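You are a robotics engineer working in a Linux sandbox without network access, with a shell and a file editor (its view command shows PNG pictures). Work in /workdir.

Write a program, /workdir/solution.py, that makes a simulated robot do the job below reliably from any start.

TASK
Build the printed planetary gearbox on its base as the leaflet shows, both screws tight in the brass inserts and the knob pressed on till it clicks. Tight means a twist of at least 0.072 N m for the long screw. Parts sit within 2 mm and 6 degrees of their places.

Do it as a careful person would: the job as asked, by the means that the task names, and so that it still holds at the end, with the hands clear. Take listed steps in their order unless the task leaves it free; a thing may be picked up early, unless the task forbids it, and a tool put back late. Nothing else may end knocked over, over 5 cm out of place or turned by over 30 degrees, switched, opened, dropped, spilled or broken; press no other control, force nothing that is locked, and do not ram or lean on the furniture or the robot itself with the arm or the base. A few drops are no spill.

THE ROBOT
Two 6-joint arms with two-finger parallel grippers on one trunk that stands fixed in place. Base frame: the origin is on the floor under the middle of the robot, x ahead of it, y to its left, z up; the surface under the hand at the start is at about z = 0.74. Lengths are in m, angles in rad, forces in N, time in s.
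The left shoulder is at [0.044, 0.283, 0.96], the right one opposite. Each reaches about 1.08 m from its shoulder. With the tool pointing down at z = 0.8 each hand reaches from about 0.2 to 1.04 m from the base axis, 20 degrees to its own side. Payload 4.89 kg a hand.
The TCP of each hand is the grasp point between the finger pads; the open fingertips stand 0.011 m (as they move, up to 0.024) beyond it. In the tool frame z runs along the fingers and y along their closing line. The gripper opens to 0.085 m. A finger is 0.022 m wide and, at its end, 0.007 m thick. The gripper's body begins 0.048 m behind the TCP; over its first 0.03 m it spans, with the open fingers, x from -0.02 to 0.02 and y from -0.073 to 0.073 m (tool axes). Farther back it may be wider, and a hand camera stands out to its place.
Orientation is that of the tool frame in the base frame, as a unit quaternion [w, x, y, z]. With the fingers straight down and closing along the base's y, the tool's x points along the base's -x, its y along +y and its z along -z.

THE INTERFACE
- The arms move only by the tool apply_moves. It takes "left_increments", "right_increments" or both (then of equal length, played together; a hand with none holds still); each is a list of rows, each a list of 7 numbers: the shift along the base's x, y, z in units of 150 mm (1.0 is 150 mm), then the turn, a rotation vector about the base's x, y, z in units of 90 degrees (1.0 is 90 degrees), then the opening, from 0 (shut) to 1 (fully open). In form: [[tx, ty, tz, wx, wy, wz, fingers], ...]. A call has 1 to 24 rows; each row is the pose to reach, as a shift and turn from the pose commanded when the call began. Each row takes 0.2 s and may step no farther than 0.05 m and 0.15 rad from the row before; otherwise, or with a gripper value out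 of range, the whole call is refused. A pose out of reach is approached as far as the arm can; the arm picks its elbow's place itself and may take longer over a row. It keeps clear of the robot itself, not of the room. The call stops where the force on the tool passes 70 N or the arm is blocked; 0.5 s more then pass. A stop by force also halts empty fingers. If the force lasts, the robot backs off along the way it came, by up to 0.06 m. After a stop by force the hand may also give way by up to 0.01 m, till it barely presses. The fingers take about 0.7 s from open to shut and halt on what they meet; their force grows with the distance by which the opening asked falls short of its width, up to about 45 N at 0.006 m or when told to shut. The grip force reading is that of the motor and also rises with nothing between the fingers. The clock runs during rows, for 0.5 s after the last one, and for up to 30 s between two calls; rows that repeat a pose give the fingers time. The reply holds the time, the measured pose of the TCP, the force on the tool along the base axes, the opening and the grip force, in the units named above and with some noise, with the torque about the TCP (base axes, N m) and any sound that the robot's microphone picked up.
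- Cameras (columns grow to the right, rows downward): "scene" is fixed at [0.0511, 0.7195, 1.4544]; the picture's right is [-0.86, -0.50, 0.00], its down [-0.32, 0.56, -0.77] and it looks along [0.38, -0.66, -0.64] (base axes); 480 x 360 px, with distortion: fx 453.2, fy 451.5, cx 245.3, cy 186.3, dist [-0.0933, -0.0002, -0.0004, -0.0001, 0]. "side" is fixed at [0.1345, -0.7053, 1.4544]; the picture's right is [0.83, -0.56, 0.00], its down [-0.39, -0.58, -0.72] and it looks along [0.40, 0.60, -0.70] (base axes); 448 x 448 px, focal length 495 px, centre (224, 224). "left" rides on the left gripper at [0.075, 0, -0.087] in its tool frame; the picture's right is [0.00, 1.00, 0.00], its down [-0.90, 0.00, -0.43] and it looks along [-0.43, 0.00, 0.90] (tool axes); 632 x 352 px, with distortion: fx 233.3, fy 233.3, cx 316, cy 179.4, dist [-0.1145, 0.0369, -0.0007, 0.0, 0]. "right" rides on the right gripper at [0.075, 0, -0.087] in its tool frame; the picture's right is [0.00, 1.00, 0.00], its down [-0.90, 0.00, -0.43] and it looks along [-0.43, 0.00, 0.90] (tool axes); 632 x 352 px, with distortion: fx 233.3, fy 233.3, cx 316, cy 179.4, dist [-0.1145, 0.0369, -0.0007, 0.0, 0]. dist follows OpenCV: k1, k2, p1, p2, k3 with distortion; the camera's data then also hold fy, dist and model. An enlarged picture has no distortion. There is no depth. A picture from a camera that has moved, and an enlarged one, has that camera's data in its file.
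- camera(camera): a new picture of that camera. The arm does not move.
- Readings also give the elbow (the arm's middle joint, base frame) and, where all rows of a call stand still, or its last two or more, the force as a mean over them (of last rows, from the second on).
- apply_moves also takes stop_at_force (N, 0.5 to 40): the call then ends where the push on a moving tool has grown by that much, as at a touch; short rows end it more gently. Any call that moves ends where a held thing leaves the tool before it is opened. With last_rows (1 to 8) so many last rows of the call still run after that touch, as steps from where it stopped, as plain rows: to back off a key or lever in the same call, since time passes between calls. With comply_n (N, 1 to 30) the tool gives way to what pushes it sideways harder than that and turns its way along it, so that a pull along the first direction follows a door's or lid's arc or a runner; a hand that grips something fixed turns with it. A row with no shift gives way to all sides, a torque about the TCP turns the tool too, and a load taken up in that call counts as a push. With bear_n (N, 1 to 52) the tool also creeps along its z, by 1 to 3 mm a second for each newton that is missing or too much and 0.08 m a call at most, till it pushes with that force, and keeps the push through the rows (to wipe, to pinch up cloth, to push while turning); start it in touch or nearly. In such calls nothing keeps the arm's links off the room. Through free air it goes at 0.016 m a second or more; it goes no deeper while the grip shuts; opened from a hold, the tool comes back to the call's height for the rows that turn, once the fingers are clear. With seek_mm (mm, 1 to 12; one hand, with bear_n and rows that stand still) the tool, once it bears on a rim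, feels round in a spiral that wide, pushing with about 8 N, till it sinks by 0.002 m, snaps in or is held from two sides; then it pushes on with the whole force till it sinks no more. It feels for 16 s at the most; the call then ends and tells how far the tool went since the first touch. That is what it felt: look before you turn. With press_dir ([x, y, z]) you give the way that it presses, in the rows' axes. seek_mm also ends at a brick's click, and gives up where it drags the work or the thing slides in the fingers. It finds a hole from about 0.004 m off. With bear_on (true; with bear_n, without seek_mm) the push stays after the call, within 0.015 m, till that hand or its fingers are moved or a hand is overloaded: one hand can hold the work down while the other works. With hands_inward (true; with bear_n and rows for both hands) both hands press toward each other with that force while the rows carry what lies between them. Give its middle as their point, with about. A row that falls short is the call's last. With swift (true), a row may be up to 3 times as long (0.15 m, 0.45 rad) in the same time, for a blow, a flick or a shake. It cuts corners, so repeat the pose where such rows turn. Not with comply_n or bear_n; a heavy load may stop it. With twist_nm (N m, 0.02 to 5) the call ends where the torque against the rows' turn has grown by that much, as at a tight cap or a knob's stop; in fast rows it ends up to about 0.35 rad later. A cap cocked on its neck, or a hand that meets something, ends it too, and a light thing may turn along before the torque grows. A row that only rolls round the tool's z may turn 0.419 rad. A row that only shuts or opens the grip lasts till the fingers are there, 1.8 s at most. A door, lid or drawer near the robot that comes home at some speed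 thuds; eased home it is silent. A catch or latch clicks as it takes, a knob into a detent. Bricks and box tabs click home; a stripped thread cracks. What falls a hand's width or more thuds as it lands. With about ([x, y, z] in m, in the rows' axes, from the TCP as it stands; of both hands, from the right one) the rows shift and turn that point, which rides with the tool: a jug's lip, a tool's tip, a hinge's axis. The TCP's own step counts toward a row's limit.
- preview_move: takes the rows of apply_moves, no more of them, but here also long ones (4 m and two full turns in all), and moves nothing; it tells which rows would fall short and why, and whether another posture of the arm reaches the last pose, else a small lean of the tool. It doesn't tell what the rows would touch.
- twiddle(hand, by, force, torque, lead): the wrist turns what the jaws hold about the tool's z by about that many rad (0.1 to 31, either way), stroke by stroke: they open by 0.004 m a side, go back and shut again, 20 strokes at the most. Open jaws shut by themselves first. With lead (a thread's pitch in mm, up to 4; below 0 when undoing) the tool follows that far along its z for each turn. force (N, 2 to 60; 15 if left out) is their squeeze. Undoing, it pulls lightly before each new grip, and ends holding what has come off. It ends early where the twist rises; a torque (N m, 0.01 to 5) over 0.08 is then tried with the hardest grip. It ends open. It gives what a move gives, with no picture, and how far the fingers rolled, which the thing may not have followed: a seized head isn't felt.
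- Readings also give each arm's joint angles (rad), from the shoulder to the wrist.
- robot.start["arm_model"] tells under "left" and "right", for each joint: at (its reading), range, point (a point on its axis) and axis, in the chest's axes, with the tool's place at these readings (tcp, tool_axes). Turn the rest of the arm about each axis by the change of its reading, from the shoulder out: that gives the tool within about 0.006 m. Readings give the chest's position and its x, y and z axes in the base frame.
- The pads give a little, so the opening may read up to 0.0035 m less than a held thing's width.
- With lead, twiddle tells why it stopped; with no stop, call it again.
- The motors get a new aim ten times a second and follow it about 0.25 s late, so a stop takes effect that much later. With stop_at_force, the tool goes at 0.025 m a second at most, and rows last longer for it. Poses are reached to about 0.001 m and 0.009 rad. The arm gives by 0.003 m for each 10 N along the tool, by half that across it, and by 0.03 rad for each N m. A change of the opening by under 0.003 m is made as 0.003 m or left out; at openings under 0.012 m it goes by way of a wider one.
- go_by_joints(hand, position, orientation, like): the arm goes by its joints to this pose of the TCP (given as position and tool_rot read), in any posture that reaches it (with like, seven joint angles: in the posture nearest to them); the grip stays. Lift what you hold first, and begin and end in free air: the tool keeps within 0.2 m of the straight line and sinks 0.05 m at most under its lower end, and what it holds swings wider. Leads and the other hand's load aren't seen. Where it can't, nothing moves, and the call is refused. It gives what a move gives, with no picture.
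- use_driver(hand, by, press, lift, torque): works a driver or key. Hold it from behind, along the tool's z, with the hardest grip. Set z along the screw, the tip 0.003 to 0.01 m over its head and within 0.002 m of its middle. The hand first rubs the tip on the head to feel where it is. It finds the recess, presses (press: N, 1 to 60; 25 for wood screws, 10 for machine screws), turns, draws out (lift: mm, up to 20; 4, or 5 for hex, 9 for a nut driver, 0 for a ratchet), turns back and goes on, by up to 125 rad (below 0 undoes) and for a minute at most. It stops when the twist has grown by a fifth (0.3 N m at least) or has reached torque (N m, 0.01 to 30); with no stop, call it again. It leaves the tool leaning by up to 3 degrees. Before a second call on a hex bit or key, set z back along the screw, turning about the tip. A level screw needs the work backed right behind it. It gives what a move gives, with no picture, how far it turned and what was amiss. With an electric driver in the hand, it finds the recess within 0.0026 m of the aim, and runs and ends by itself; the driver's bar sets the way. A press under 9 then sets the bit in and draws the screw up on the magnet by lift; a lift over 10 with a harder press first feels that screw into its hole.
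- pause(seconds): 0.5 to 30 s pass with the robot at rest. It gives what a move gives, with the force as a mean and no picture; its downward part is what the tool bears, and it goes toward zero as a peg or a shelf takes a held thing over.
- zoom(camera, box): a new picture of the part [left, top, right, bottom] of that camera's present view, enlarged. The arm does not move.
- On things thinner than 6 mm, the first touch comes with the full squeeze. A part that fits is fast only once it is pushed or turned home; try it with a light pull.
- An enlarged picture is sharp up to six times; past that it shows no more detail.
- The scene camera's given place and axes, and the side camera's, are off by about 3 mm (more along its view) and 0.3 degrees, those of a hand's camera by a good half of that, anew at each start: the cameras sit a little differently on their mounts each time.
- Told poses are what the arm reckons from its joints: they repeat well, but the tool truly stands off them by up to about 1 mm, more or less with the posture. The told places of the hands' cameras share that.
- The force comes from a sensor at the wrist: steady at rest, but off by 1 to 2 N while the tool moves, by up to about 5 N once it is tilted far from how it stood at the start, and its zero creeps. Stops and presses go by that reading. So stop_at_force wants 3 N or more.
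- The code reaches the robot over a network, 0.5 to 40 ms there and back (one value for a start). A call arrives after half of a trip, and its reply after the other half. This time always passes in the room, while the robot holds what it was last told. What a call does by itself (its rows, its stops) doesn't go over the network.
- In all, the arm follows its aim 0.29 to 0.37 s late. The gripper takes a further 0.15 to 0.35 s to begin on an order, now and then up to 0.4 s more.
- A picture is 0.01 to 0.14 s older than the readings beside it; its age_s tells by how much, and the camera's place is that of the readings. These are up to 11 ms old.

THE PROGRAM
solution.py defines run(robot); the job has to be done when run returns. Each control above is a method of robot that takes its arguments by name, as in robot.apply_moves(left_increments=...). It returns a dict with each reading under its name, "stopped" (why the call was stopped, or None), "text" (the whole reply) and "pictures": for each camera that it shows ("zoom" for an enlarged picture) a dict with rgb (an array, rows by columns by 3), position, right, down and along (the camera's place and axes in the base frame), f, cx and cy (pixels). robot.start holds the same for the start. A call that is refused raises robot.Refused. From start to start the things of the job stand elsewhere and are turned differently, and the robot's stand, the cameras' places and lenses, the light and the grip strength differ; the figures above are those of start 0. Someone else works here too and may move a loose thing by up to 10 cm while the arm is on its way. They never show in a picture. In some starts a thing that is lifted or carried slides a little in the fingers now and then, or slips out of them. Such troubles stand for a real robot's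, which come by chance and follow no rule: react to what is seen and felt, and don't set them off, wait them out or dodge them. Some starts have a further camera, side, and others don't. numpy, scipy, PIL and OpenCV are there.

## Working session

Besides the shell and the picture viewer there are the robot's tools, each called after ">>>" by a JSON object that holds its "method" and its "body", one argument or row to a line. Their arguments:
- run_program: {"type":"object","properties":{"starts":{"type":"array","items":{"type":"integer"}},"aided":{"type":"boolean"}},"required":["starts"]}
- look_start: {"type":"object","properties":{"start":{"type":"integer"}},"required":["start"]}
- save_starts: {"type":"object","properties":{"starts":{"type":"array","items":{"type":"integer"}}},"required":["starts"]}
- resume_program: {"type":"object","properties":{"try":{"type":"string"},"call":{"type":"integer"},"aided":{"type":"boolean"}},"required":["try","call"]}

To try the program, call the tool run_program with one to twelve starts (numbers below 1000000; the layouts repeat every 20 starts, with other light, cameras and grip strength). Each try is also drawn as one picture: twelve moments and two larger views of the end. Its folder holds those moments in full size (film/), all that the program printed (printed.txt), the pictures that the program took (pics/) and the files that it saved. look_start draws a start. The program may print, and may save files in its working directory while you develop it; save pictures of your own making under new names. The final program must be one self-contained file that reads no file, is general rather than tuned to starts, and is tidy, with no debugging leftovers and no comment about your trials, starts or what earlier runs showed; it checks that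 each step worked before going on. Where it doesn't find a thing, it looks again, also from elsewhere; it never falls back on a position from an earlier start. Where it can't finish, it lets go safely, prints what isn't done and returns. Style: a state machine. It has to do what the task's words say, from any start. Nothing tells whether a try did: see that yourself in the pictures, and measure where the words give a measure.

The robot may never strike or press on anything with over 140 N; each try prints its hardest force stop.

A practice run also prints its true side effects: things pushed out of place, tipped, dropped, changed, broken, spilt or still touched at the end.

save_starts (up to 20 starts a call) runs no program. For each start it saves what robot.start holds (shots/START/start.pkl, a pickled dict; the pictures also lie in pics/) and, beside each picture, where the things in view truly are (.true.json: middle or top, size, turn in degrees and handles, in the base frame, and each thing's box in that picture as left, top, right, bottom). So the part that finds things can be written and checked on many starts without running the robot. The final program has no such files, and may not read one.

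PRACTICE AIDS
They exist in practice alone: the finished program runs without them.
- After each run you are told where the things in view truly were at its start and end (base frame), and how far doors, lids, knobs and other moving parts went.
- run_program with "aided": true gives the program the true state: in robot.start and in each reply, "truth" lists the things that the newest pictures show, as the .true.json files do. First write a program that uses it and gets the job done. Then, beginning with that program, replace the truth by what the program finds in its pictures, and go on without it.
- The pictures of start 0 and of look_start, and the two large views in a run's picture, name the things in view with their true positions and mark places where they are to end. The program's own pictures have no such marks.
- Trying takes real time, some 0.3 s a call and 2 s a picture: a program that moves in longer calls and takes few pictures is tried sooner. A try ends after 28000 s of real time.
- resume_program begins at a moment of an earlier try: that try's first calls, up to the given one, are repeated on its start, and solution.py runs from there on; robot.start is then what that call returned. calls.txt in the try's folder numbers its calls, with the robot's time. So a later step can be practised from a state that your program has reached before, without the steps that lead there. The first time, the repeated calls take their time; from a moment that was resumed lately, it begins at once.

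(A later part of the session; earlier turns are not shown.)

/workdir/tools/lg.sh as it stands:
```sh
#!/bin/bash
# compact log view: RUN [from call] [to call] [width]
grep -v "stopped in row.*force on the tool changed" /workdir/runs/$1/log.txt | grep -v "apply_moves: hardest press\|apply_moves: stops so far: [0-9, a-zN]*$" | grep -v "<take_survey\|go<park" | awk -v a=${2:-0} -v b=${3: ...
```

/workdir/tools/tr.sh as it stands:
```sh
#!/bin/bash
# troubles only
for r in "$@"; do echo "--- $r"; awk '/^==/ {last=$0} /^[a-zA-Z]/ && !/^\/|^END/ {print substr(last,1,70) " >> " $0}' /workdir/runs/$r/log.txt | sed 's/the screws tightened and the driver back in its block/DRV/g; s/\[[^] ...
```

```bash
cd /workdir && tools/tr.sh 022_start40 022_start41 022_start42 022_start43 022_start44 022_start45 022_start48 022_start51 | cut -c1-130; grep -n "DRV\|screws tightened" runs/022_start45/log.txt | head -30 | cut -c1-140
```

```text
--- 022_start40
== insert call 210 t=392 >> the middle carrier: it met something on the way down
== insert call 215 t=396 >> the middle carrier: it met something on the way down
== insert call 220 t=401 >> the middle carrier: it met something on the way down
== pick call 280 t=614 >> the middle carrier: the fingers met something
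== set_down call 297 t=683 >> the middle carrier: the hand did not get to its place
== search call 305 t=708 >> the middle carrier: the hand did not get to its place
== search call 332 t=812 >> the middle carrier: the hand did not get to its place
== search call 358 t=913 >> the middle carrier: the hand did not get to its place
== search call 384 t=1013 >> the middle carrier: the hand did not get to its place
== report call 411 t=1114 >> Not done: the middle carrier; planet 1 of stage 2; planet 2 of stage 2; planet 3 of stage 2; the uppe
--- 022_start41
== pick call 42 t=104 >> the bearing in the base: it is not where it was
== carry call 127 t=267 >> planet 2 of stage 1: it slipped out of the fingers
== check call 214 t=423 >> dowel 2: it does not sit in its place
== pick call 257 t=518 >> dowel 2: it is not where it was
== pick call 291 t=621 >> dowel 2: the fingers met something
== pick call 298 t=664 >> dowel 2: the fingers met something
== pick call 308 t=706 >> dowel 2: the fingers met something
== pick call 315 t=740 >> dowel 2: the fingers met something
== pick call 322 t=775 >> dowel 2: it is not where it was
== pick call 362 t=884 >> dowel 2: the fingers met something
== pick call 369 t=928 >> dowel 2: it is not where it was
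== report call 376 t=965 >> Not done: dowel 2; the lower ring; the middle carrier; planet 1 of stage 2; planet 2 of stage 2; plane
--- 022_start42
== pick call 42 t=102 >> the bearing in the base: it slipped out of the fingers
== insert call 248 t=447 >> the middle carrier: it met something on the way down
== insert call 253 t=452 >> the middle carrier: it met something on the way down
== insert call 258 t=457 >> the middle carrier: it met something on the way down
== insert call 539 t=1282 >> screw 1: it does not go in
== insert call 581 t=1385 >> screw 2: it does not go in
== pick call 6 >> DRV: it is not where it was
== search call >> DRV: the hand did not get to its place
== search call >> DRV: the hand did not get to its place
== search call >> DRV: the hand did not get to its place
== search call >> DRV: the hand did not get to its place
== search call >> DRV: the hand did not get to its place
== search call >> DRV: the hand did not get to its place
== search call >> DRV: the hand did not get to its place
== search call >> DRV: the hand did not get to its place
== report call >> Not done: DRV; the knob
--- 022_start43
== pick call 42 t=104 >> the bearing in the base: it is not where it was
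== pick call 77 t=177 >> the output carrier: it is not where it was
== search call 147 t=435 >> the output carrier: it is not to be seen
== search call 231 t=915 >> the output carrier: it is not to be seen
== search call 279 t=1164 >> the output carrier: it is not to be seen
== search call 363 t=1642 >> the output carrier: it is not to be seen
== search call 411 t=1891 >> the output carrier: it is not to be seen
== search call 495 t=2368 >> the output carrier: it is not to be seen
== search call 543 t=2610 >> the output carrier: it is not to be seen
== search call 627 t=3051 >> the output carrier: it is not to be seen
== report call 676 t=3290 >> Not done: the output carrier; planet 1 of stage 1; planet 2 of stage 1; planet 3 of stage 1; dowel 1;
--- 022_start44
== carry call 92 t=185 >> planet 1 of stage 1: it slipped out of the fingers
== check call 403 t=751 >> the bearing in the cover: it does not sit in its place
== drive call  >> DRV: it is not clear how it sits in the fingers
== steady call >> DRV: the hand did not get to its place
== steady call >> DRV: the hand did not get to its place
== steady call >> DRV: the hand did not get to its place
== drive call  >> DRV: it slipped out of the fingers
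== pick call 6 >> DRV: it is not where it was
== choose call >> DRV: no hand reaches it
== choose call >> DRV: no hand reaches it
== choose call >> DRV: no hand reaches it
== report call >> Not done: DRV; the knob
--- 022_start45
== insert call 212 t=404 >> the middle carrier: it met something on the way down
== insert call 217 t=410 >> the middle carrier: it met something on the way down
== insert call 222 t=415 >> the middle carrier: it met something on the way down
== insert call 248 t=491 >> the middle carrier: it met something on the way down
== insert call 253 t=497 >> the middle carrier: it met something on the way down
== insert call 258 t=502 >> the middle carrier: it met something on the way down
== pick call 333 t=661 >> planet 3 of stage 2: it is not clear how it sits in the fingers
== carry call 344 t=680 >> planet 3 of stage 2: it is not clear how it sits in the fingers
== carry call 347 t=688 >> planet 3 of stage 2: it is not clear how it sits in the fingers
== insert call 374 t=737 >> planet 3 of stage 2: it met something on the way down
== check call 480 t=928 >> the bearing in the cover: it does not sit in its place
== pick call 610 t=1226 >> the knob: the fingers met something
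== pick call 617 t=1238 >> the knob: the fingers met something
== pick call 624 t=1248 >> the knob: the fingers met something
== pick call 631 t=1259 >> the knob: the fingers met something
== pick call 641 t=1276 >> the knob: the fingers met something
== pick call 648 t=1288 >> the knob: the fingers met something
== pick call 655 t=1302 >> the knob: the fingers met something
== pick call 663 t=1316 >> the knob: the fingers met something
== pick call 671 t=1332 >> the knob: the fingers met something
== report call 680 t=1354 >> Not done: the knob
--- 022_start48
== insert call 54 t=121 >> the bearing in the base: it does not go in
== insert call 71 t=172 >> the bearing in the base: it does not go in
== insert call 87 t=221 >> the bearing in the base: it does not go in
== pick call 163 t=403 >> planet 1 of stage 1: the fingers did not close on it
== insert call 286 t=621 >> dowel 1: it does not go in
== insert call 303 t=661 >> dowel 1: it does not go in
== insert call 318 t=698 >> dowel 1: it does not go in
== insert call 334 t=736 >> dowel 1: it does not go in
== insert call 350 t=774 >> dowel 1: it does not go in
== insert call 364 t=809 >> dowel 1: it does not go in
== carry call 380 t=851 >> dowel 1: the gearbox is not where it was
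== recover call 383 t=853 >> dowel 1: the gearbox is not to be seen
== recover call 388 t=860 >> dowel 1: the gearbox is not to be seen
== report call 398 t=901 >> Not done: dowel 1; dowel 2; the lower ring; the middle carrier; planet 1 of stage 2; planet 2 of stage
--- 022_start51
== insert call 177 t=322 >> dowel 2: it met something on the way down
== insert call 182 t=328 >> dowel 2: it does not go in
== check call 210 t=404 >> dowel 2: it does not sit in its place
== pick call 286 t=598 >> dowel 2: the fingers did not close on it
== pick call 324 t=688 >> dowel 2: it is not where it was
== search call 329 t=706 >> dowel 2: the hand did not get to its place
== pick call 384 t=838 >> dowel 2: the fingers did not close on it
== search call 394 t=867 >> dowel 2: the hand did not get to its place
== pick call 449 t=1002 >> dowel 2: it is not where it was
== report call 454 t=1020 >> Not done: dowel 2; the lower ring; the middle carrier; planet 1 of stage 2; planet 2 of stage 2; plan
673:== choose [the screws tightened and the driver back in its block] call 560 t=1082 real 2547 cpu 209
675:== pick [the screws tightened and the driver back in its block] call 560 t=1082 real 2547 cpu 209
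686:== carry [the screws tightened and the driver back in its block] call 571 t=1100 real 2568 cpu 210
687:== steady [the screws tightened and the driver back in its block] call 571 t=1100 real 2568 cpu 210
692:== drive [the screws tightened and the driver back in its block] call 577 t=1118 real 2618 cpu 211
704:== carry [the screws tightened and the driver back in its block] call 587 t=1157 real 3140 cpu 212
705:== drive [the screws tightened and the driver back in its block] call 587 t=1157 real 3140 cpu 212
718:== carry [the screws tightened and the driver back in its block] call 598 t=1200 real 3387 cpu 214
724:== insert [the screws tightened and the driver back in its block] call 602 t=1204 real 3397 cpu 214
728:== release [the screws tightened and the driver back in its block] call 606 t=1220 real 3416 cpu 215
731:== check [the screws tightened and the driver back in its block] call 608 t=1224 real 3419 cpu 215
```

```bash
cd /workdir && tools/lg.sh 022_start45 556 630 190
```

```text
 go<insert #556 r [478.10 26.50 851.60] yaw 37.2 tilt 1.4 err -0.6 -0.0 5.7 F 0.4 -0.3 0.3 w 8.7 STOP
== release [screw 2] call 556 t=1077
 set_fingers<let_go #557 r [478.10 26.50 851.60] yaw 37.2 tilt 1.5 err -0.6 -0.0 0.0 F 0.6 -0.2 -0.0 w 13.5 
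 go<rise #558 r [477.80 26.50 881.60] yaw 37.2 tilt 1.5 err -0.9 -0.0 0.0 F 0.3 -0.3 0.0 w 13.5 
== check [screw 2] call 558 t=1080
 go<rise #559 r [477.90 26.50 911.20] yaw 37.2 tilt 1.5 err -0.8 -0.0 -0.4 F 0.2 -0.5 0.1 w 13.5 
 check #560 [477.96 26.33 768.56] yaw -67.8 tilt 0.2 share 0.75 moved -0.24 0.00 -0.31
== choose [DRV] call 560 t=1082
 plan right [501.69 -352.45 943.34] yaw 65.7 tilt 0.0 part [501.69 -352.45 740.97] yaw 65.7 tilt 0.0
== pick [DRV] call 560 t=1082
 measure_part #564 [501.35 -352.20 740.06] yaw 65.7 tilt 0.1 share 0.63 moved -0.35 0.25 -0.91
 go<pick #565 r [500.50 -352.70 992.70] yaw 65.6 tilt 0.5 err -0.3 -0.4 0.3 F 0.9 -0.1 -0.1 w 53.7 
 settle<pick #566 r [501.20 -352.20 992.20] yaw 65.6 tilt 0.5 err 0.1 -0.3 -0.0 F 0.6 -0.3 0.1 w 53.7 
 go<pick #567 r [501.00 -352.10 942.30] yaw 65.6 tilt 0.5 err -0.1 -0.2 -0.1 F 0.4 -0.2 0.0 w 53.7 
 set_fingers<pick #568 r [501.10 -352.20 942.40] yaw 65.6 tilt 0.5 err -0.0 -0.3 -0.0 F 0.5 -0.4 0.2 w 42.0 
 go<rise #569 r [500.50 -352.30 1017.50] yaw 65.6 tilt 0.5 err -0.6 -0.4 0.1 F 0.6 -0.0 -3.1 w 42.0 
 measure_grasp #571 [502.07 -351.62 815.44] yaw 65.4 tilt 0.5 share 0.57 moved 1.64 0.85 0.28
 measure_grasp #571 [497.82 -358.57 821.04] yaw 65.5 tilt 0.1 share 0.29 moved 0.27 0.22 -0.17
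 measure_grasp #571 [496.63 -361.60 815.96] yaw 65.7 tilt 2.3 share 0.43 moved 0.33 -0.03 -0.38
 measure_grasp #571 [503.08 -347.70 816.75] yaw 65.4 tilt 1.8 share 0.42 moved -0.24 -1.62 -0.58
== carry [DRV] call 571 t=1100
== steady [DRV] call 571 t=1100
 measure_stack #574 [455.63 3.11 739.89] yaw 90.3 tilt 0.0 share 0.70 moved 0.07 -0.85 0.02
 go<steady #575 l [455.80 61.00 784.30] yaw -89.7 tilt 34.7 err 0.5 -0.5 -0.0 F -0.7 0.2 0.0 w 44.1 
 go<steady #576 l [456.00 61.10 774.30] yaw -89.7 tilt 34.8 err 0.7 -0.4 5.0 F -1.2 0.4 0.4 w 44.1 STOP
 bear<steady #577 l [456.50 61.00 774.00] yaw -89.8 tilt 35.2 err 1.2 -0.5 -0.3 F -3.5 1.1 20.1 w 45.3 
== drive [DRV] call 577 t=1118
 measure_grasp #580 [431.91 10.57 857.65] yaw 89.8 tilt 0.5 share 0.56 moved 0.04 -0.10 0.11
 measure_grasp #580 [431.91 10.57 857.71] yaw 89.7 tilt 0.5 share 0.60 moved 0.05 -0.10 0.16
 measure_grasp #580 [432.51 13.71 862.78] yaw 89.8 tilt 1.8 share 0.36 moved 0.59 -0.07 0.02
 measure_grasp #580 [431.19 32.70 853.73] yaw 89.9 tilt 3.9 share 0.32 moved -0.72 -0.86 -0.18
 measure_stack #581 [455.21 3.22 739.86] yaw 90.5 tilt 0.0 share 0.64 moved -0.42 0.11 -0.03
 drive #582 [433.26 -18.97 768.86] yaw -67.0 tilt 0.0 share 0.70 moved 0.35 0.50 -0.01
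 go<drive #583 r [433.00 -18.50 1036.10] yaw 89.8 tilt 1.4 err -0.6 0.3 0.3 F 0.2 -0.2 -3.0 w 42.0 
 settle<drive #584 r [433.80 -17.90 1035.30] yaw 89.8 tilt 1.4 err -0.6 0.1 -0.3 F 0.5 -0.1 -3.2 w 42.0 
 settle<drive #585 r [434.40 -17.50 1036.50] yaw 89.8 tilt 1.4 err -0.2 0.0 0.5 F 0.6 -0.1 -2.9 w 42.0 
 #586 use_driver: heard: click | turned: 0.0 | stopped: the twist has grown
 go<rise #587 r [435.00 -12.70 1054.00] yaw 91.1 tilt 2.1 err 0.3 0.6 0.9 F 0.2 -0.3 -3.3 w 42.0 
== carry [DRV] call 587 t=1157
== drive [DRV] call 587 t=1157
 measure_grasp #590 [476.73 57.53 858.67] yaw 90.0 tilt 0.1 share 0.59 moved -0.84 0.13 0.23
 measure_grasp #590 [477.01 62.18 855.55] yaw 89.7 tilt 0.3 share 0.36 moved -0.53 0.83 0.17
 measure_grasp #590 [477.63 62.04 859.76] yaw 89.9 tilt 1.4 share 0.48 moved 0.08 -2.39 -0.85
 measure_grasp #590 [477.02 97.15 861.18] yaw 89.9 tilt 9.8 share 0.38 moved -0.44 1.90 1.30
 measure_stack #591 [455.16 3.48 739.86] yaw 90.5 tilt 0.0 share 0.60 moved -0.05 0.25 -0.00
 drive #592 [477.88 26.44 768.86] yaw -67.0 tilt 0.0 share 0.65 moved 0.41 0.27 0.00
 go<drive #593 r [478.90 26.40 1036.40] yaw 90.2 tilt 0.9 err 0.6 -0.2 0.8 F 0.3 -0.4 -3.2 w 42.0 
 #594 use_driver: heard: click | turned: 0.0 | stopped: the twist has grown
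 go<rise #595 r [479.30 29.80 1054.00] yaw 91.1 tilt 1.5 err 0.1 -0.2 0.9 F 0.6 -0.6 -3.0 w 42.0 
 #596 apply_moves: stopped in row 4 (left hand): the held thing left the tool; the commanded pose is now the measured one
 go<stop_steadying #596 l [455.50 64.20 790.70] yaw -89.6 tilt 35.1 err -0.8 -31.4 -82.3 F -1.1 0.7 -0.5 w 44.4 STOP
== carry [DRV] call 598 t=1200
 measure_grasp #601 [516.27 -322.12 849.01] yaw 65.7 tilt 0.5 share 0.24 moved 0.42 1.34 0.23
 measure_grasp #601 [513.77 -325.62 851.61] yaw 66.0 tilt 0.8 share 0.51 moved -1.31 -0.38 -0.20
 measure_grasp #601 [517.86 -318.95 852.36] yaw 66.0 tilt 1.7 share 0.44 moved -0.50 -1.02 -0.58
 measure_grasp #601 [523.91 -304.64 849.54] yaw 65.6 tilt 4.6 share 0.25 moved -0.10 0.57 0.25
 carry #602 [501.58 -353.46 741.73] yaw 65.5 tilt 0.0 share 0.50 moved -1.30 -0.90 -0.01
== insert [DRV] call 602 t=1204
 go<insert #603 r [502.80 -351.20 1006.10] yaw 65.3 tilt 1.0 err 0.2 0.4 0.2 F 0.4 0.0 -3.3 w 42.0 
 settle<insert #604 r [503.30 -350.90 1006.50] yaw 65.3 tilt 1.0 err 0.4 0.3 0.7 F -0.0 -0.4 -3.4 w 42.0 
 go<insert #606 r [503.70 -350.60 939.50] yaw 65.3 tilt 1.0 err 0.8 0.6 5.6 F 0.7 0.2 -2.1 w 42.0 STOP
== release [DRV] call 606 t=1220
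 set_fingers<let_go #607 r [502.90 -351.20 939.80] yaw 65.3 tilt 1.0 err 0.0 0.0 0.3 F 0.7 -0.1 -0.4 w 47.1 
 go<rise #608 r [503.20 -351.30 969.40] yaw 65.3 tilt 1.0 err 0.3 -0.1 -0.1 F -0.0 -0.3 -0.2 w 47.7 
== check [DRV] call 608 t=1224
 go<rise #609 r [503.30 -351.20 999.50] yaw 65.3 tilt 1.0 err 0.4 0.0 0.0 F -0.3 -0.3 -0.1 w 47.1 
 check #610 [502.32 -351.70 740.57] yaw 65.2 tilt 0.0 share 0.33 moved 0.74 1.76 0.57
== choose [the knob] call 610 t=1226
 plan right [548.87 -200.07 774.23] yaw 15.0 tilt 0.0 part [548.87 -200.07 740.39] yaw 0.0 tilt 0.0
== pick [the knob] call 610 t=1226
 measure_part #614 [548.35 -199.89 739.26] yaw 0.0 tilt 0.5 share 0.64 moved -0.51 0.18 -1.13
 #615 apply_moves: the right forearm leant on something, up to 27 N
 go<pick #615 r [550.20 -199.60 790.30] yaw 14.6 tilt 0.3 err 1.9 0.1 2.7 F 0.6 -0.4 -0.5 w 42.3 
 #616 apply_moves: the right forearm leant on something, up to 79 N | | stopped in row 4 (right hand): the arm was blocked (forearm on something outside); the commanded pose is now the measu
 go<pick #616 r [552.50 -198.50 801.70] yaw 14.7 tilt 1.1 err 2.3 1.1 28.6 F 0.2 -0.2 -0.3 w 42.3 STOP
the knob: the fingers met something
== recover [the knob] call 616 t=1236
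 go<recover #617 r [551.70 -198.70 842.10] yaw 14.7 tilt 1.1 err -0.1 0.1 0.4 F 0.1 -0.2 -0.1 w 42.3 
== choose [the knob] call 617 t=1238
 plan right [548.33 -199.75 773.10] yaw 45.0 tilt 0.0 part [548.33 -199.75 739.26] yaw 0.0 tilt 0.0
== pick [the knob] call 617 t=1238
 measure_part #621 [548.33 -199.74 739.45] yaw 0.0 tilt 0.6 share 0.68 moved 0.00 0.00 0.19
 #622 apply_moves: the right forearm leant on something, up to 22 N | 
 go<pick #622 r [549.00 -199.70 790.10] yaw 44.9 tilt 0.4 err 0.6 0.2 2.3 F 0.6 -0.3 -0.2 w 42.3 
 #623 apply_moves: the right forearm leant on something, up to 78 N | | stopped in row 4 (right hand): the arm was blocked (forearm on something outside); the commanded pose is now the measu
 go<pick #623 r [551.30 -198.80 802.00] yaw 44.9 tilt 1.1 err 2.3 0.9 28.7 F 0.0 -0.1 -0.3 w 42.3 STOP
the knob: the fingers met something
== recover [the knob] call 623 t=1246
 go<recover #624 r [550.30 -198.80 841.90] yaw 44.9 tilt 1.1 err -0.3 0.1 -0.1 F 0.0 -0.2 0.1 w 42.3 
== choose [the knob] call 624 t=1248
 plan right [548.37 -199.91 773.29] yaw -15.0 tilt 0.0 part [548.37 -199.91 739.45] yaw 0.0 tilt 0.0
== pick [the knob] call 624 t=1248
 measure_part #628 [548.46 -200.60 739.79] yaw 0.0 tilt 3.1 share 0.65 moved 0.09 -0.69 0.34
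 #629 apply_moves: the right forearm leant on something, up to 28 N | 
 go<pick #629 r [549.20 -199.30 790.30] yaw -14.8 tilt 0.5 err 1.1 0.5 2.1 F 0.4 -0.4 -0.2 w 42.3 
 #630 apply_moves: the right forearm leant on something, up to 77 N | | stopped in row 4 (right hand): the arm was blocked (forearm on something outside); the commanded pose is now the measu
 go<pick #630 r [551.10 -198.90 803.00] yaw -14.8 tilt 1.2 err 1.9 0.4 29.4 F -0.2 -0.6 -0.3 w 42.3 STOP
the knob: the fingers met something
== recover [the knob] call 630 t=1257
```

```bash
cd /workdir && tools/lg.sh 022_start48 44 110 170 | grep -v "settle<\|measure_grasp" | head -70; grep -h -B1 -A1 "held thing" runs/022_start4[124]/log.txt | cut -c1-170 | head -24
```

```text
 measure_part #46 [350.75 96.27 752.79] yaw -0.0 tilt 0.2 share 0.96 moved 1.33 -0.82 -0.19
 go<pick #47 l [350.50 96.60 787.60] yaw -14.9 tilt 0.2 err -0.2 0.3 -0.4 F 0.7 -0.7 0.3 w 30.1 
 go<pick #48 l [350.60 96.80 779.20] yaw -14.9 tilt 0.2 err -0.1 0.5 0.4 F 0.1 -0.7 0.5 w 30.1 
 set_fingers<pick #49 l [350.50 96.50 778.40] yaw -14.9 tilt 0.2 err -0.2 0.2 -0.4 F 0.1 -0.6 0.5 w 22.0 
 go<rise #50 l [350.60 96.50 818.80] yaw -14.9 tilt 0.2 err -0.1 0.2 -0.0 F -0.2 0.0 -0.8 w 22.0 
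== carry [the bearing in the base] call 51 t=117
 measure_stack #54 [450.03 -7.58 740.03] yaw 88.2 tilt 0.0 share 0.97 moved 0.05 -0.11 0.03
== insert [the bearing in the base] call 54 t=121
 go<insert #55 l [449.50 -7.10 797.70] yaw -16.4 tilt 0.2 err -0.4 0.4 -0.1 F -0.0 -0.4 0.2 w 22.0 
 go<insert #58 l [449.90 -8.00 794.40] yaw -16.4 tilt 0.2 err -0.1 -0.4 8.6 F -0.2 -0.2 1.0 w 22.0 STOP
 wiggle<insert #59 l [449.50 -7.60 794.40] yaw -16.4 tilt 0.2 err -0.5 0.0 1.0 F -0.6 0.2 3.1 w 22.0 
 go<insert #60 l [449.40 -7.60 794.40] yaw -16.4 tilt 0.2 err -0.6 0.0 8.6 F 0.3 -0.3 0.4 w 22.0 STOP
 wiggle<insert #61 l [450.10 -7.70 794.40] yaw -16.9 tilt 0.3 err 0.1 -0.1 1.0 F 0.1 -0.2 3.5 w 22.0 
 go<insert #62 l [450.00 -7.60 794.50] yaw -16.9 tilt 0.5 err -0.0 0.0 8.7 F 0.2 -0.4 1.4 w 22.0 STOP
 #63 apply_moves: the left tool went since the first touch: [-0.0006, -0.0015, 0.0]
 bear<insert #63 l [449.40 -9.30 794.20] yaw -17.8 tilt 0.0 err -0.6 -1.7 -0.3 F -0.7 -0.7 8.2 w 22.0 
 go<insert #64 l [448.10 -9.70 794.20] yaw -16.8 tilt 0.5 err -1.3 -0.4 0.0 F 3.1 1.8 0.9 w 22.0 
 go<insert #65 l [448.30 -9.80 794.20] yaw -16.7 tilt 0.3 err -1.7 -2.2 8.4 F 1.1 -0.5 1.4 w 22.0 STOP
 wiggle<insert #66 l [449.50 -7.80 794.30] yaw -16.2 tilt 0.5 err -0.5 -0.2 1.1 F 0.2 -0.2 3.1 w 22.0 
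 go<insert #67 l [449.50 -7.70 794.40] yaw -16.2 tilt 0.6 err -0.5 -0.1 8.6 F 0.2 -0.4 1.4 w 22.0 STOP
the bearing in the base: it does not go in
== recover [the bearing in the base] call 67 t=168
 go<rise #68 l [449.40 -7.60 799.50] yaw -16.2 tilt 0.6 err -0.6 0.0 -0.2 F 0.2 -0.1 -0.3 w 22.0 
== carry [the bearing in the base] call 68 t=169
 measure_stack #71 [449.68 -7.09 739.98] yaw 88.5 tilt 0.0 share 0.97 moved -0.35 0.50 -0.05
== insert [the bearing in the base] call 71 t=172
 go<insert #72 l [449.90 -7.50 797.70] yaw -16.2 tilt 4.8 err -0.9 0.4 0.1 F 0.3 -0.7 0.8 w 22.0 
 go<insert #74 l [451.00 -8.50 795.10] yaw -16.2 tilt 4.8 err -0.5 -0.4 9.5 F 0.2 -0.6 1.5 w 22.0 STOP
 wiggle<insert #75 l [450.70 -8.50 795.10] yaw -16.2 tilt 4.8 err -0.8 -0.4 1.0 F 0.4 -0.3 3.1 w 22.0 
 go<insert #76 l [450.60 -8.40 795.10] yaw -16.2 tilt 4.8 err -0.9 -0.3 9.5 F 0.2 0.1 0.7 w 22.0 STOP
 wiggle<insert #77 l [450.90 -8.10 795.10] yaw -16.2 tilt 4.8 err -0.6 -0.0 1.0 F 0.6 -0.1 3.1 w 22.0 
 go<insert #78 l [450.80 -8.00 795.10] yaw -16.2 tilt 4.8 err -0.7 0.1 9.5 F 0.7 0.3 1.2 w 22.0 STOP
 #79 apply_moves: the left tool went since the first touch: [-0.0017, -0.0013, 0.0]
 bear<insert #79 l [449.10 -9.30 795.20] yaw -17.3 tilt 4.4 err -2.4 -1.2 0.1 F 0.1 -0.1 8.0 w 22.0 
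 go<insert #80 l [448.20 -8.40 795.30] yaw -16.1 tilt 5.0 err -0.9 0.9 0.1 F 0.9 -0.8 3.4 w 22.0 
 go<insert #81 l [447.80 -8.40 795.40] yaw -16.0 tilt 4.9 err -3.7 -0.3 9.8 F 1.3 -0.6 1.2 w 22.0 STOP
 wiggle<insert #82 l [451.80 -8.90 795.10] yaw -16.6 tilt 4.5 err 0.3 -0.8 0.7 F -0.7 -1.2 3.6 w 22.0 
 go<insert #83 l [451.90 -8.60 795.10] yaw -16.6 tilt 4.2 err 0.4 -0.5 9.5 F 0.0 -0.3 1.0 w 22.0 STOP
the bearing in the base: it does not go in
== recover [the bearing in the base] call 83 t=217
 go<rise #84 l [451.80 -8.30 799.90] yaw -16.6 tilt 4.2 err 0.3 -0.2 0.2 F 0.6 -0.6 -0.5 w 22.0 
== carry [the bearing in the base] call 84 t=219
 measure_stack #87 [449.29 -7.18 739.99] yaw 88.5 tilt 0.0 share 0.96 moved -0.38 -0.10 0.01
== insert [the bearing in the base] call 87 t=221
 go<insert #88 l [451.20 -8.50 798.20] yaw -16.6 tilt 4.7 err 0.4 -0.3 0.4 F 1.2 -0.5 0.3 w 22.0 
 go<insert #90 l [450.50 -8.60 795.40] yaw -16.6 tilt 4.7 err 0.1 -0.6 7.1 F 0.4 0.2 0.8 w 22.0 STOP
 wiggle<insert #91 l [450.90 -8.10 795.30] yaw -16.6 tilt 4.7 err 0.5 -0.1 0.9 F 0.9 -0.8 3.1 w 22.0 
 go<insert #92 l [450.90 -8.10 795.30] yaw -16.6 tilt 4.7 err 0.5 -0.1 7.0 F 0.4 0.2 1.3 w 22.0 STOP
 wiggle<insert #93 l [450.40 -8.30 795.20] yaw -16.6 tilt 4.7 err -0.0 -0.3 0.9 F -0.2 -0.2 3.2 w 22.0 
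 go<insert #94 l [450.30 -8.00 795.20] yaw -16.6 tilt 4.9 err -0.1 0.0 6.9 F 0.6 0.1 1.2 w 22.0 STOP
 #95 apply_moves: the left tool went since the first touch: [-0.0016, -0.0011, -0.0001]
 bear<insert #95 l [448.70 -9.20 795.20] yaw -17.4 tilt 4.5 err -1.7 -1.2 0.0 F 0.1 -0.4 7.9 w 22.0 
 go<insert #96 l [448.00 -8.30 795.00] yaw -16.5 tilt 4.5 err -0.7 0.9 -0.2 F 0.4 -1.3 3.6 w 22.0 
 go<insert #97 l [448.00 -8.20 795.10] yaw -16.0 tilt 5.0 err -2.4 -0.2 6.8 F -0.2 0.2 1.3 w 22.0 STOP
 wiggle<insert #98 l [449.90 -8.20 795.40] yaw -16.0 tilt 4.9 err -0.5 -0.2 1.3 F 1.1 -1.3 2.6 w 22.0 
 go<insert #99 l [449.80 -8.10 795.40] yaw -16.0 tilt 5.0 err -0.6 -0.1 7.1 F 0.0 -0.8 0.2 w 22.0 STOP
the bearing in the base: it does not go in
== recover [the bearing in the base] call 99 t=266
 go<rise #100 l [450.00 -8.50 799.10] yaw -16.0 tilt 5.0 err -0.4 -0.5 -0.7 F 0.4 0.0 -0.6 w 22.0 
== set_down [the bearing in the base] call 100 t=268
 go<set_down #102 l [540.80 331.30 765.50] yaw -29.8 tilt 4.9 err -0.4 -0.4 2.7 F 0.8 -0.6 0.6 w 22.0 STOP
 set_fingers<let_go #103 l [540.80 331.30 765.50] yaw -29.8 tilt 4.9 err -0.4 -0.4 0.0 F 0.8 -0.8 0.3 w 26.7 
 go<rise #104 l [540.70 331.20 795.30] yaw -29.8 tilt 4.9 err -0.5 -0.5 -0.2 F 0.3 -0.6 -0.1 w 26.7 
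== search [the bearing in the base] call 104 t=279
 inspect #110 [539.97 332.66 740.26] yaw 1.4 tilt 0.0 share 0.92 moved -0.03 -0.34 -10.74
== choose [the bearing in the base] call 110 t=288
 plan left [539.98 332.65 766.29] yaw -13.6 tilt 0.0 part [539.97 332.66 740.26] yaw 1.4 tilt 0.0
== pick [the bearing in the base] call 110 t=288
== carry [planet 2 of stage 1] call 127 t=267 real 595 cpu 89
      #128 apply_moves: stopped in row 6 (right hand): the held thing left the tool; the commanded pose is now the measured one
      go<travel            #128 r [ 387.60   20.80  863.60] yaw   36.7 tilt  0.5 err  27.5  71.9  -0.3 F   0.1   0.0  -0.5 w 0.0 STOP
--
== recover [dowel 2] call 368 t=927 real 1758 cpu 356
      #369 apply_moves: stopped in row 3 (right hand): the held thing left the tool; the commanded pose is now the measured one
      go<recover           #369 r [ 397.20  -87.10  831.20] yaw -107.6 tilt 17.5 err  -0.8  -1.9 -21.5 F   0.2   0.7   0.2 w 13.6 STOP
--
      set_fingers<pick     #49 l [ 353.80   46.90  779.20] yaw  -15.1 tilt  0.2 err  -0.2  -0.1   0.2 F   0.2  -0.1   0.3 w 21.6 
      #50 apply_moves: stopped in row 6 (left hand): the held thing left the tool; the commanded pose is now the measured one
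      go<rise              #50 l [ 354.10   47.30  814.00] yaw  -15.1 tilt  0.1 err   0.1   0.3  -5.0 F   0.1   0.0  -0.4 w 18.3 STOP
--
== carry [planet 1 of stage 1] call 92 t=185 real 524 cpu 85
      #93 apply_moves: heard: thud | stopped in row 8 (left hand): the held thing left the tool; the commanded pose is now the measured one
      go<travel            #93 l [ 306.60  -25.90  863.70] yaw  -52.7 tilt  0.1 err -102.2  88.6  -0.2 F  -0.6   0.3   0.0 w 0.0 STOP
--
      go<rise              #521 r [ 441.10  -62.20 1059.20] yaw   90.0 tilt  1.8 err  -0.0   0.9  -0.7 F  -0.4  -1.4  -2.3 w 42.4 
      #522 apply_moves: stopped in row 4 (left hand): the held thing left the tool; the commanded pose is now the measured one
      go<stop_steadying    #522 l [ 429.80  -49.20  792.50] yaw -105.8 tilt 34.5 err  -9.4 -28.4 -80.3 F   0.6   1.4   0.1 w 42.0 STOP
--
== drive [the screws tightened and the driver back in its block] call 544 t=1082 real 3325 cpu 152
      #545 apply_moves: stops so far: 2, the hardest at 70 N | stopped in row 5 (left hand): the held thing left the tool; the commanded pose is now the measured one
      go<travel            #545 r [ 440.10  -62.30 1060.10] yaw   89.8 tilt  1.3 err  -1.0  -0.1   0.3 F   0.3  -1.3  -1.9 w 44.1 STOP
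--
```

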